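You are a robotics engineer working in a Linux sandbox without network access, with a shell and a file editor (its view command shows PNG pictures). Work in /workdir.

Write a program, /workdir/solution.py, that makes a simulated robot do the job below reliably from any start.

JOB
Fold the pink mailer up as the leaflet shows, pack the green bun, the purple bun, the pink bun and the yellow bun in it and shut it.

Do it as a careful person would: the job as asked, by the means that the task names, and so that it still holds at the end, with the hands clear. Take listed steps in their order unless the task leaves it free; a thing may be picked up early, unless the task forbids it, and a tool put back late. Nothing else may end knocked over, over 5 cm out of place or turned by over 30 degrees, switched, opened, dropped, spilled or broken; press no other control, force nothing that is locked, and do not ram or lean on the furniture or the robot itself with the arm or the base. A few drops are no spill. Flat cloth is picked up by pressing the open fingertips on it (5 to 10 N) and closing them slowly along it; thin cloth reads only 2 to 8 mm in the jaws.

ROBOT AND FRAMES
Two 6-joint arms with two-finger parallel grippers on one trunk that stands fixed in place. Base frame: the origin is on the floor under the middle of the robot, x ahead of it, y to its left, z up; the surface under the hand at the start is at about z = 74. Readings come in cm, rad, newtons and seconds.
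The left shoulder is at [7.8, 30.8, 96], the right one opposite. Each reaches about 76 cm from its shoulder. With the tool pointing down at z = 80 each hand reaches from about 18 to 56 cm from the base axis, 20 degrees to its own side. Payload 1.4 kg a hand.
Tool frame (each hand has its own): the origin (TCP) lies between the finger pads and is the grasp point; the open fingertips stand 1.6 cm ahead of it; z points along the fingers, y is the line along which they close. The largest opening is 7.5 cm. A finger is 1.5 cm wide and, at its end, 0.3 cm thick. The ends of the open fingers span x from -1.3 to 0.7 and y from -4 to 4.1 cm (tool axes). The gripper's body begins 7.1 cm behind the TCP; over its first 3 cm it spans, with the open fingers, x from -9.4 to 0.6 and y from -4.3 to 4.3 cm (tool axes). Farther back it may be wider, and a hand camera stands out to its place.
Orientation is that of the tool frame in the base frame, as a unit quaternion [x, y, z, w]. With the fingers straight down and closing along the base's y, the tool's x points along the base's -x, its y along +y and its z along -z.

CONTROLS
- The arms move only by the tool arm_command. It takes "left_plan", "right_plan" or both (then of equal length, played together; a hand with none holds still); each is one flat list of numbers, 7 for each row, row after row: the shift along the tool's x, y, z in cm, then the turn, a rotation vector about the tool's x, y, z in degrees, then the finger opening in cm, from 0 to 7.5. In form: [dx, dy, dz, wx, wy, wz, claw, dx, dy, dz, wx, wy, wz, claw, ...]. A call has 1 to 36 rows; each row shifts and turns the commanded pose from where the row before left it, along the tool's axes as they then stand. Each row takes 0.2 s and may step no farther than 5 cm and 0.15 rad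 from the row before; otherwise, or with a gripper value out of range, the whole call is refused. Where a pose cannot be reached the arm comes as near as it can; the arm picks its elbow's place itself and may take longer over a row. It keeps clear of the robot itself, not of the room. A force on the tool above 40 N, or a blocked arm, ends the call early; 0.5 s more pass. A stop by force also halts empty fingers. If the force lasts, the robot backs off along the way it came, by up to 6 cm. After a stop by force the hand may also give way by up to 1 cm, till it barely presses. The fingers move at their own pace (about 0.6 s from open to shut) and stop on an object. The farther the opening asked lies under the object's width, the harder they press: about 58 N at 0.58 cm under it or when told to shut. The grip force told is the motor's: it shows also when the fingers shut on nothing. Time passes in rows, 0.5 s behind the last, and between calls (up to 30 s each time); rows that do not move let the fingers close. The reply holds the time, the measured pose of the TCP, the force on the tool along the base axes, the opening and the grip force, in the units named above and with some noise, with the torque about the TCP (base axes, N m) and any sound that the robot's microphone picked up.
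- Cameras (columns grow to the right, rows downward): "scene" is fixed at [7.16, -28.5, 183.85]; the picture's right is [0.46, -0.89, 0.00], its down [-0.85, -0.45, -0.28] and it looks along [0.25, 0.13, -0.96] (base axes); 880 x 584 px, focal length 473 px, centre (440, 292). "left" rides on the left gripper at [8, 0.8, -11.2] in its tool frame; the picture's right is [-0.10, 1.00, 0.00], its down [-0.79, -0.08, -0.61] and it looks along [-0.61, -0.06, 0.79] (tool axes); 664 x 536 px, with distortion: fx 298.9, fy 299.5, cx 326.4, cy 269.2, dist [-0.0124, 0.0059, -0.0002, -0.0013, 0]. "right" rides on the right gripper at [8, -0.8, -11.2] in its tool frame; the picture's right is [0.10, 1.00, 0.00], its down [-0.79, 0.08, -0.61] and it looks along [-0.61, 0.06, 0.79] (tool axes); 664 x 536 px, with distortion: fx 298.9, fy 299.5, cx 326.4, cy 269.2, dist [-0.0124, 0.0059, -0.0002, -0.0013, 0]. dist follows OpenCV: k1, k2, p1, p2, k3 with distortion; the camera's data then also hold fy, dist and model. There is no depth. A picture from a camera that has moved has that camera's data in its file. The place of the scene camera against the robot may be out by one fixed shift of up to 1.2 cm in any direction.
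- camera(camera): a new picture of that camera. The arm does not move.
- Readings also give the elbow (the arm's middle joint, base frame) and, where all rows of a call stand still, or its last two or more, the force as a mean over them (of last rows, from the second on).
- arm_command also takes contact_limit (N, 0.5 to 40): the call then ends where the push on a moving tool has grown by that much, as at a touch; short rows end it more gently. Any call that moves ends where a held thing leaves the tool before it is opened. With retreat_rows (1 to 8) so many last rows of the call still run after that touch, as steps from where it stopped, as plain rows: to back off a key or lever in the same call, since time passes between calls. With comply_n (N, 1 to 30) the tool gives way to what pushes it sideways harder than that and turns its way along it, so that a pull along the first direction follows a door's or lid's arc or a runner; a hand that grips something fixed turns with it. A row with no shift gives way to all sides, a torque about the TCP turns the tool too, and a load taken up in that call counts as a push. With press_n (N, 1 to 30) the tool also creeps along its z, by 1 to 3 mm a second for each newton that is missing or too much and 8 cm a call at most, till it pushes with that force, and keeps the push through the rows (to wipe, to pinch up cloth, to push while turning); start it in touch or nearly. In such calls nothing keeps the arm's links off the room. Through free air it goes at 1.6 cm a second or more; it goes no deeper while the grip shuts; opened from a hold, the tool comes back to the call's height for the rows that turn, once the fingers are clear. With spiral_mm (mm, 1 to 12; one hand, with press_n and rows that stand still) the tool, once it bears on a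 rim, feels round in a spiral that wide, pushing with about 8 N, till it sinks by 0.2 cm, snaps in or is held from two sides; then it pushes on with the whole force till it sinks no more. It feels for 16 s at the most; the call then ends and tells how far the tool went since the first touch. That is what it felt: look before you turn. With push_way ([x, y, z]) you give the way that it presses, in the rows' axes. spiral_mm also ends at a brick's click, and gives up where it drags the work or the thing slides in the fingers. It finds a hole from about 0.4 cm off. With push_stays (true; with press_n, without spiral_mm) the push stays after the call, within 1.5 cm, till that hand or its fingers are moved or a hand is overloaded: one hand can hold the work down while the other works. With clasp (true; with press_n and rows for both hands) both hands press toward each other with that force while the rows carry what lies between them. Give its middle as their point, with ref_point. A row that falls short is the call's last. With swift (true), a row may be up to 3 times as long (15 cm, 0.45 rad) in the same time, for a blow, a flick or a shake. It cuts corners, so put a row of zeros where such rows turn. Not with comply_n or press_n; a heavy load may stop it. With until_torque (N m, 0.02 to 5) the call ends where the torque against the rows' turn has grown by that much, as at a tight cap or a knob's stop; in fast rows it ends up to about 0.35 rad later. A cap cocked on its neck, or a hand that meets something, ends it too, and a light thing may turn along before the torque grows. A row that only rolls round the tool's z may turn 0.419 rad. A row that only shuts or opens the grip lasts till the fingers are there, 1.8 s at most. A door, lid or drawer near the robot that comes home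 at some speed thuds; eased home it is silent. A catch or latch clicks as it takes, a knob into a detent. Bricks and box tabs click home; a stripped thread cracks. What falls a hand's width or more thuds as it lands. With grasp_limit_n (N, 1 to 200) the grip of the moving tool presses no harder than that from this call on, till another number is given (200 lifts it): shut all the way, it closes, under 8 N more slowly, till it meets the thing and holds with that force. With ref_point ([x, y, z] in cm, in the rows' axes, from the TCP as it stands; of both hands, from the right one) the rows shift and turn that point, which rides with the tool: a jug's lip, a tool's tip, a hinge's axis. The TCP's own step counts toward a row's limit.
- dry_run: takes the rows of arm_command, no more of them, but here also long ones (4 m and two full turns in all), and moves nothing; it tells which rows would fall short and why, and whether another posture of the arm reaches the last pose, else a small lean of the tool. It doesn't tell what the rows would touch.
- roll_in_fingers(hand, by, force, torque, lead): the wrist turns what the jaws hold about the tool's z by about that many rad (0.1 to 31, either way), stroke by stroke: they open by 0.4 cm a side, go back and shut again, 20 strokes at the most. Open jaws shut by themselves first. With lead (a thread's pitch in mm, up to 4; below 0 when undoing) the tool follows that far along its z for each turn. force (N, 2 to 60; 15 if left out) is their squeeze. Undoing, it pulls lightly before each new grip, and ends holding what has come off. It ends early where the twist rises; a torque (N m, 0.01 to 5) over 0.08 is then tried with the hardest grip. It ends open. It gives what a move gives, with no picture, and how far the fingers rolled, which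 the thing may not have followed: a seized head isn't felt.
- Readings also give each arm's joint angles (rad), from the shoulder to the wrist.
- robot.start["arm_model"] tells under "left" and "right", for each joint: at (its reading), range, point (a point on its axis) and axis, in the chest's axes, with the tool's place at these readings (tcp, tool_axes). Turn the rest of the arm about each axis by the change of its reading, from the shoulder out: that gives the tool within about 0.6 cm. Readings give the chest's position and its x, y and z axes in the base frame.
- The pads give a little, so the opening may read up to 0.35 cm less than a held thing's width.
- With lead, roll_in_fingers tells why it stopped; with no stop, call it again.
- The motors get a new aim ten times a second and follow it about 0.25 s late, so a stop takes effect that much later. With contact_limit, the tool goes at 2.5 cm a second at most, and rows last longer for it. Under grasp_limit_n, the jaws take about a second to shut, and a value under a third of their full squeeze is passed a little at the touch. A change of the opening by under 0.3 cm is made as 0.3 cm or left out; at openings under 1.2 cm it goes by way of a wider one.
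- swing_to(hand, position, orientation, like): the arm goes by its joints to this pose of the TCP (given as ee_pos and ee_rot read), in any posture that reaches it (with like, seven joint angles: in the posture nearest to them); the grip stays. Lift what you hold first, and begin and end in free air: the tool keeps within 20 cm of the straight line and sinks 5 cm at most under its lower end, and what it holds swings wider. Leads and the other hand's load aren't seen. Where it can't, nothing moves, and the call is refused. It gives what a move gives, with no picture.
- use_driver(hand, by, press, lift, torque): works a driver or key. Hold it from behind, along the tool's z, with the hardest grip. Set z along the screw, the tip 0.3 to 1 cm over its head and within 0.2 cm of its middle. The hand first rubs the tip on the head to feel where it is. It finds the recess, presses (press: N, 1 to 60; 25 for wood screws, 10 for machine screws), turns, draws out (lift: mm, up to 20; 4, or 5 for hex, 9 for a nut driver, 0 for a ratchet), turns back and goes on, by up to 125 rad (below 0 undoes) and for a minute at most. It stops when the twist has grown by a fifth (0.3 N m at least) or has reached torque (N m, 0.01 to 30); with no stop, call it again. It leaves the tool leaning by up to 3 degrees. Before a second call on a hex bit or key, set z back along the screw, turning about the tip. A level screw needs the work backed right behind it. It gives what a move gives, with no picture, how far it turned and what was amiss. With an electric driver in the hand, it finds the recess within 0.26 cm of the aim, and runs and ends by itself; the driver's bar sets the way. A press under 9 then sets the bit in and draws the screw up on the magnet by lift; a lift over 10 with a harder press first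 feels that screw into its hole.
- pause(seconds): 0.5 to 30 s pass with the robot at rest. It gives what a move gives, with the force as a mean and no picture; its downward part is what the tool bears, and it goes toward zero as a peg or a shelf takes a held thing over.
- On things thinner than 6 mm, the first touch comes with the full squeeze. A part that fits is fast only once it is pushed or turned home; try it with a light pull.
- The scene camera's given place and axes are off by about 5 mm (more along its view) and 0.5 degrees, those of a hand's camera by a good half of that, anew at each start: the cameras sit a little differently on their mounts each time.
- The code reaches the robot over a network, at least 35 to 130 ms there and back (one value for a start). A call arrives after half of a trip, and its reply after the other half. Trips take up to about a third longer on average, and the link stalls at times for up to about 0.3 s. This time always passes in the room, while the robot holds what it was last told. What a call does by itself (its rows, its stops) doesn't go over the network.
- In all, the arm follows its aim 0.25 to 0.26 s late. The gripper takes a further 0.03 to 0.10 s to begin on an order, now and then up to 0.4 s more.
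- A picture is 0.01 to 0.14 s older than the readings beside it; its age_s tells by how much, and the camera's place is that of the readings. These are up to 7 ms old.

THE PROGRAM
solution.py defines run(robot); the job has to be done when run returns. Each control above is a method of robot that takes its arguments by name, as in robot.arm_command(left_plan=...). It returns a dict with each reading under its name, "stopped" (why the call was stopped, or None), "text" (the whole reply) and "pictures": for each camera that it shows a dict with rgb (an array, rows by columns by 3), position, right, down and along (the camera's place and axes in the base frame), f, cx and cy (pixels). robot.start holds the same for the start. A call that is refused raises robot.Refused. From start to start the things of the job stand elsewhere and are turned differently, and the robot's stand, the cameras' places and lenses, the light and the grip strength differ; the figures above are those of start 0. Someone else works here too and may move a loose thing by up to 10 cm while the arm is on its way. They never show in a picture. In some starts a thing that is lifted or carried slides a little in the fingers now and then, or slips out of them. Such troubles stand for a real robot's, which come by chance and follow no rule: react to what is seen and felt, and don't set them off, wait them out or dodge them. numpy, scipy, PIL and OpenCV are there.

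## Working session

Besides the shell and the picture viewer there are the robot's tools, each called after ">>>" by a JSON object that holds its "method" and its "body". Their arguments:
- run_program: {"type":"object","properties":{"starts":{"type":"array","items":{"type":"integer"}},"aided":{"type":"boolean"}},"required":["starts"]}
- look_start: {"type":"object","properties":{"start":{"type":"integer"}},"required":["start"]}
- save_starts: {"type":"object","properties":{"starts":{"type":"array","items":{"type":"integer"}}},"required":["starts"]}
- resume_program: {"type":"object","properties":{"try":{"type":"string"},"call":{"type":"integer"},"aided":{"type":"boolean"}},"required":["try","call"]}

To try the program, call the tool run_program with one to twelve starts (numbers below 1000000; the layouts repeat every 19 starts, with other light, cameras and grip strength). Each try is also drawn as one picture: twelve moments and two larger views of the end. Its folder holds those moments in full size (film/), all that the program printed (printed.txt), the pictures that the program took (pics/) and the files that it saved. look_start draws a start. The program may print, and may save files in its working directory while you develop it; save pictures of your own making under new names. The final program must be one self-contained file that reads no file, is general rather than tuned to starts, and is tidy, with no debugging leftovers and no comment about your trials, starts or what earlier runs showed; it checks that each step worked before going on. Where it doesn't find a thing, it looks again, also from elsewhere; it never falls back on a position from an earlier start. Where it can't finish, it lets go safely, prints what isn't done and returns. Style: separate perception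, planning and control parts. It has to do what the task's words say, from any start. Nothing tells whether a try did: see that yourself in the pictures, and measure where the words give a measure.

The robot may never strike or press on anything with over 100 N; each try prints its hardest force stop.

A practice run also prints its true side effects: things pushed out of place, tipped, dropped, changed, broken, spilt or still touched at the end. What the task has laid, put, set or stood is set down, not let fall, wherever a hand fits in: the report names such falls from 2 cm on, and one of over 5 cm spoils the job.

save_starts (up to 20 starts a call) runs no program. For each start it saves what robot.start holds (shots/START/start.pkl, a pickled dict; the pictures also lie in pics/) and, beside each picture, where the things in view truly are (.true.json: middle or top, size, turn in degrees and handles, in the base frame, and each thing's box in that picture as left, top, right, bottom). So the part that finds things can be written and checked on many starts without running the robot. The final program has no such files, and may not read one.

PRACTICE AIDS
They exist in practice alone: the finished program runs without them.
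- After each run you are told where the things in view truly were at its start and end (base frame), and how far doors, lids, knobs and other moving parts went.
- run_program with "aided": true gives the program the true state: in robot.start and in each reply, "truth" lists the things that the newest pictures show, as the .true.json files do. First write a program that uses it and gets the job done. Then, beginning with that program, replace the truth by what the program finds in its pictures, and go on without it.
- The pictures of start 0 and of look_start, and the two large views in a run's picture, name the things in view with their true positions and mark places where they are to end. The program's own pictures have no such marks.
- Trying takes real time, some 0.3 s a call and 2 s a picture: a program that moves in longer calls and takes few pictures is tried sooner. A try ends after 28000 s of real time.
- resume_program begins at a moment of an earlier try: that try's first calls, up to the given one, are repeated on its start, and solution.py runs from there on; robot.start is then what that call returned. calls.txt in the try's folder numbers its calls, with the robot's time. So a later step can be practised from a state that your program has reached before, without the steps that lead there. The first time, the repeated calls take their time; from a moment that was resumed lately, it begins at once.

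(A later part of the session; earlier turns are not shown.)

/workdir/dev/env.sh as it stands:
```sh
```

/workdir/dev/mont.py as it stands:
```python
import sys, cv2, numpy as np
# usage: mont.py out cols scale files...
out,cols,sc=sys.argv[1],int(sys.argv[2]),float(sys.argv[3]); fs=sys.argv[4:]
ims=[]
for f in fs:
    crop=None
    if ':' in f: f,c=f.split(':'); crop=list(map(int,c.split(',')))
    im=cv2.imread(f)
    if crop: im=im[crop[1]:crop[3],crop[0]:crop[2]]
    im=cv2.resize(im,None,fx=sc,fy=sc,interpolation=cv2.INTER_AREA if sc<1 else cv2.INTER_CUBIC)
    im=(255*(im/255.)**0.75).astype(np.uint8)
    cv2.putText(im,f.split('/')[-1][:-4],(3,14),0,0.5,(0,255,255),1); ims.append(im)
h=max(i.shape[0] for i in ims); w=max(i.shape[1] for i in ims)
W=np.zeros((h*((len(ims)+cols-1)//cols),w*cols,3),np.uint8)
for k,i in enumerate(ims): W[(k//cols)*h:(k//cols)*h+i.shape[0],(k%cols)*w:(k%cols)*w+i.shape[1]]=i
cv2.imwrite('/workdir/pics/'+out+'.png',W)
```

View /workdir/pics/m.png

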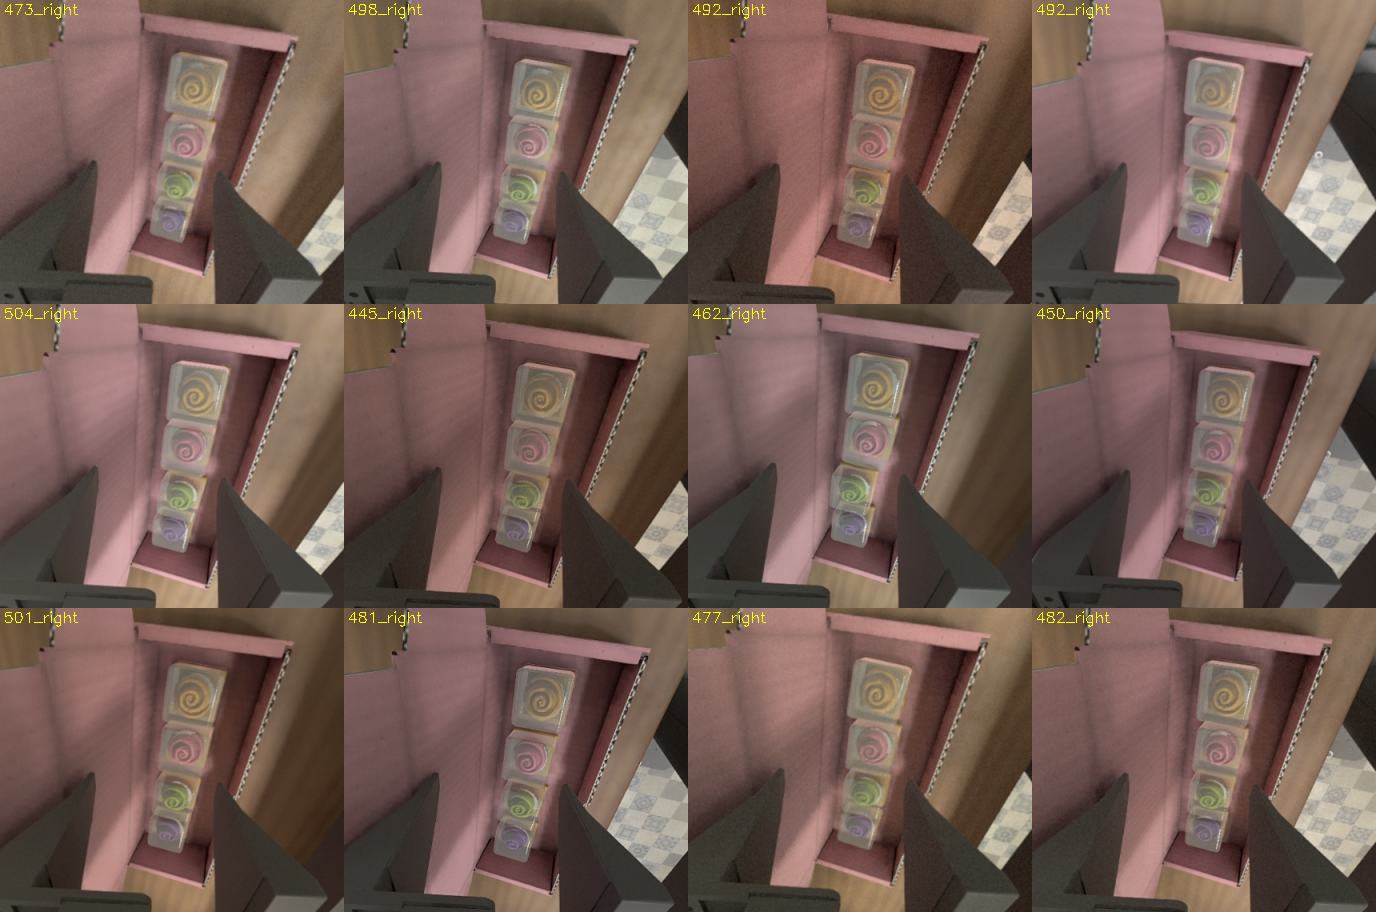

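```bash
cd /workdir/dev && . ./env.sh && ls ../runs/092_start115/film ../runs/092_start115/pics | tail -42 | tr '\n' ' '; echo; cmp ../solution.py ../runs/092_start115/solution.py && echo same; for s in 114 116; do grep -n -i "left the tool" ../runs/092_start$s/calls.txt | cut -c1-220; done; python3 mont.py m 3 0.7 ../runs/092_start115/pics/469_right.png ../runs/092_start115/pics/477_right.png ../runs/092_start115/pics/492_right.png
```

```text
485_right.json 485_right.png 486_scene.json 486_scene.png 492_right.json 492_right.png 495_left.json 495_left.png 502_right.json 502_right.png 519_right.json 519_right.png 520_scene.json 520_scene.png 525_right.json 525_right.png 532_left.json 532_left.png 549_left.json 549_left.png 550_scene.json 550_scene.png 554_left.json 554_left.png 555_scene.json 555_scene.png 564_left.json 564_left.png 565_scene.json 565_scene.png 571_left.json 571_left.png 572_right.json 572_right.png 573_scene.json 573_scene.png 609_left.json 609_left.png 610_right.json 610_right.png 611_scene.json 611_scene.png 
same
```

View /workdir/pics/m.png

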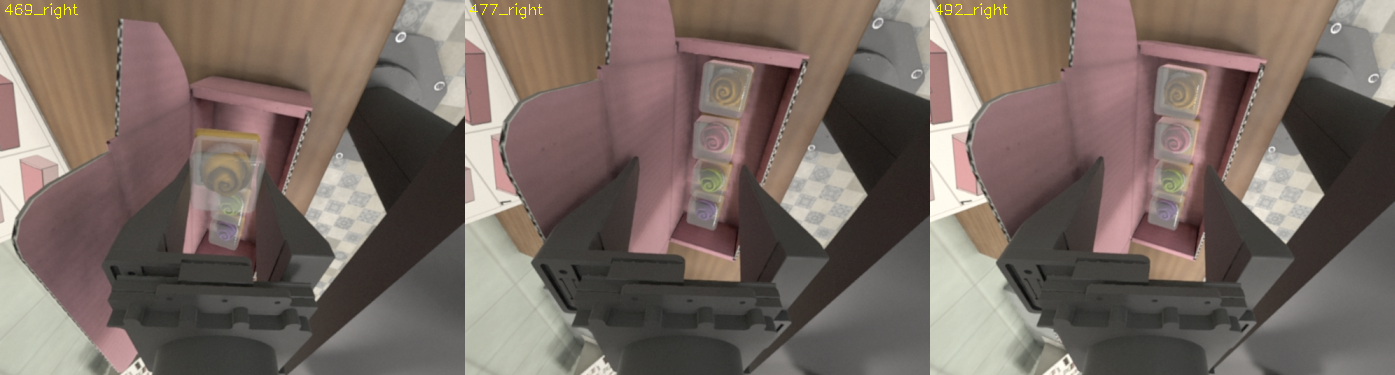

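View /workdir/runs/092_start122/film.png

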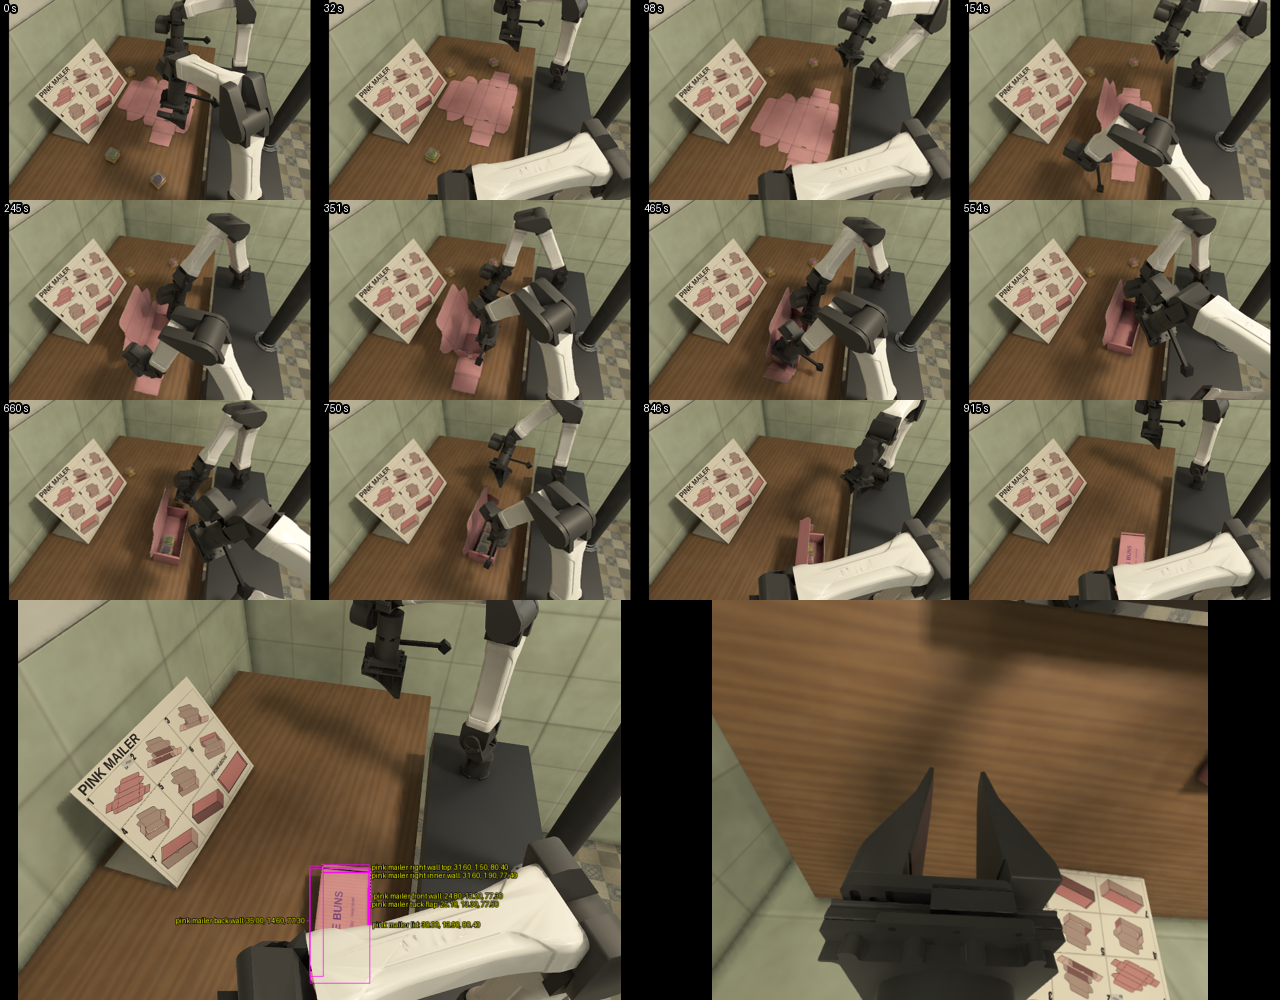

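```bash
cd /workdir && cmp solution.py runs/092_start123/solution.py && echo "same as tried"; grep -n -E "^\s*(import|from) " solution.py; grep -n -i -E "open\(|pickle|imwrite|\.save\(|truth|DEV|TODO|trial|start [0-9]" solution.py; grep -n "print(" solution.py; grep -n "def clear_table" -A22 solution.py; python3 dev/lint.py solution.py; cd dev; . ./env.sh; python3 mont.py m 3 0.7 $(ls ../runs/092_start115/pics/48[0-9]_*.png | head -6); ls ../runs/092_start115/pics/4[78]*png
```

```text
same as tried
11:import contextlib
12:import itertools
13:import re
15:import cv2
16:import numpy as np
17:from scipy.ndimage import map_coordinates
18:from scipy.optimize import least_squares
19:from scipy.sparse.csgraph import dijkstra
20:from scipy.spatial import ConvexHull, cKDTree
21:from scipy.spatial.transform import Rotation
2865:                print("could not %s: %s" % (what, setback))
2874:            print("the hands could not be parked: %s" % setback)
2882:        print("not done: " + "; ".join(step[0] for step in steps) if steps else "the mailer is folded, packed and shut")
2679:    def clear_table(self):
2680-        """Set aside the buns that are in the way of the folding, or can't be packed from where they are."""
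2681-        self.find_buns()
2682-        for _ in range(len(BUN_ORDER) + 2):
2683-            waiting = [colour for colour, bun in self.world.buns.items() if in_the_way(bun) or not self.handy(colour)]
2684-            if waiting:
2685-                self.tidy([tidying_pick(self.world, colour) for colour in waiting])
2686-
2687-    def centre_tray(self):
2688-        """Bring the tray to where each bun that is left can be put in."""
2689-        def poses(hand):
2690-            count = sum(hand_for(bun.pose) == hand for bun in self.world.buns.values())
2691-            berths = best_berth(self.world, hand, count - 1) if count else None
2692-            return lambda m: [] if berths is None else [packing_poses(hand, m, 10, *berths)[i] for i in (0, 3, 5)]
2693-
2694-        holder = next(iter(self.grips), OTHER[hand_for(self.mailer.pose)])
2695-        self.present(self.steady(holder), poses(OTHER[holder]), (33, 0, 0), staying=False, own_poses=poses(holder))
2696-
2697-    def pack(self, colour):
2698-        rig, world = self.rig, self.world
2699-        self.find_buns()
2700-        for _ in range(6):
2701-            if colour in world.buns and not self.handy(colour):
2887 lines
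../runs/092_start115/pics/477_right.png
../runs/092_start115/pics/479_scene.png
../runs/092_start115/pics/480_left.png
../runs/092_start115/pics/481_right.png
../runs/092_start115/pics/484_left.png
../runs/092_start115/pics/485_right.png
../runs/092_start115/pics/486_scene.png
```

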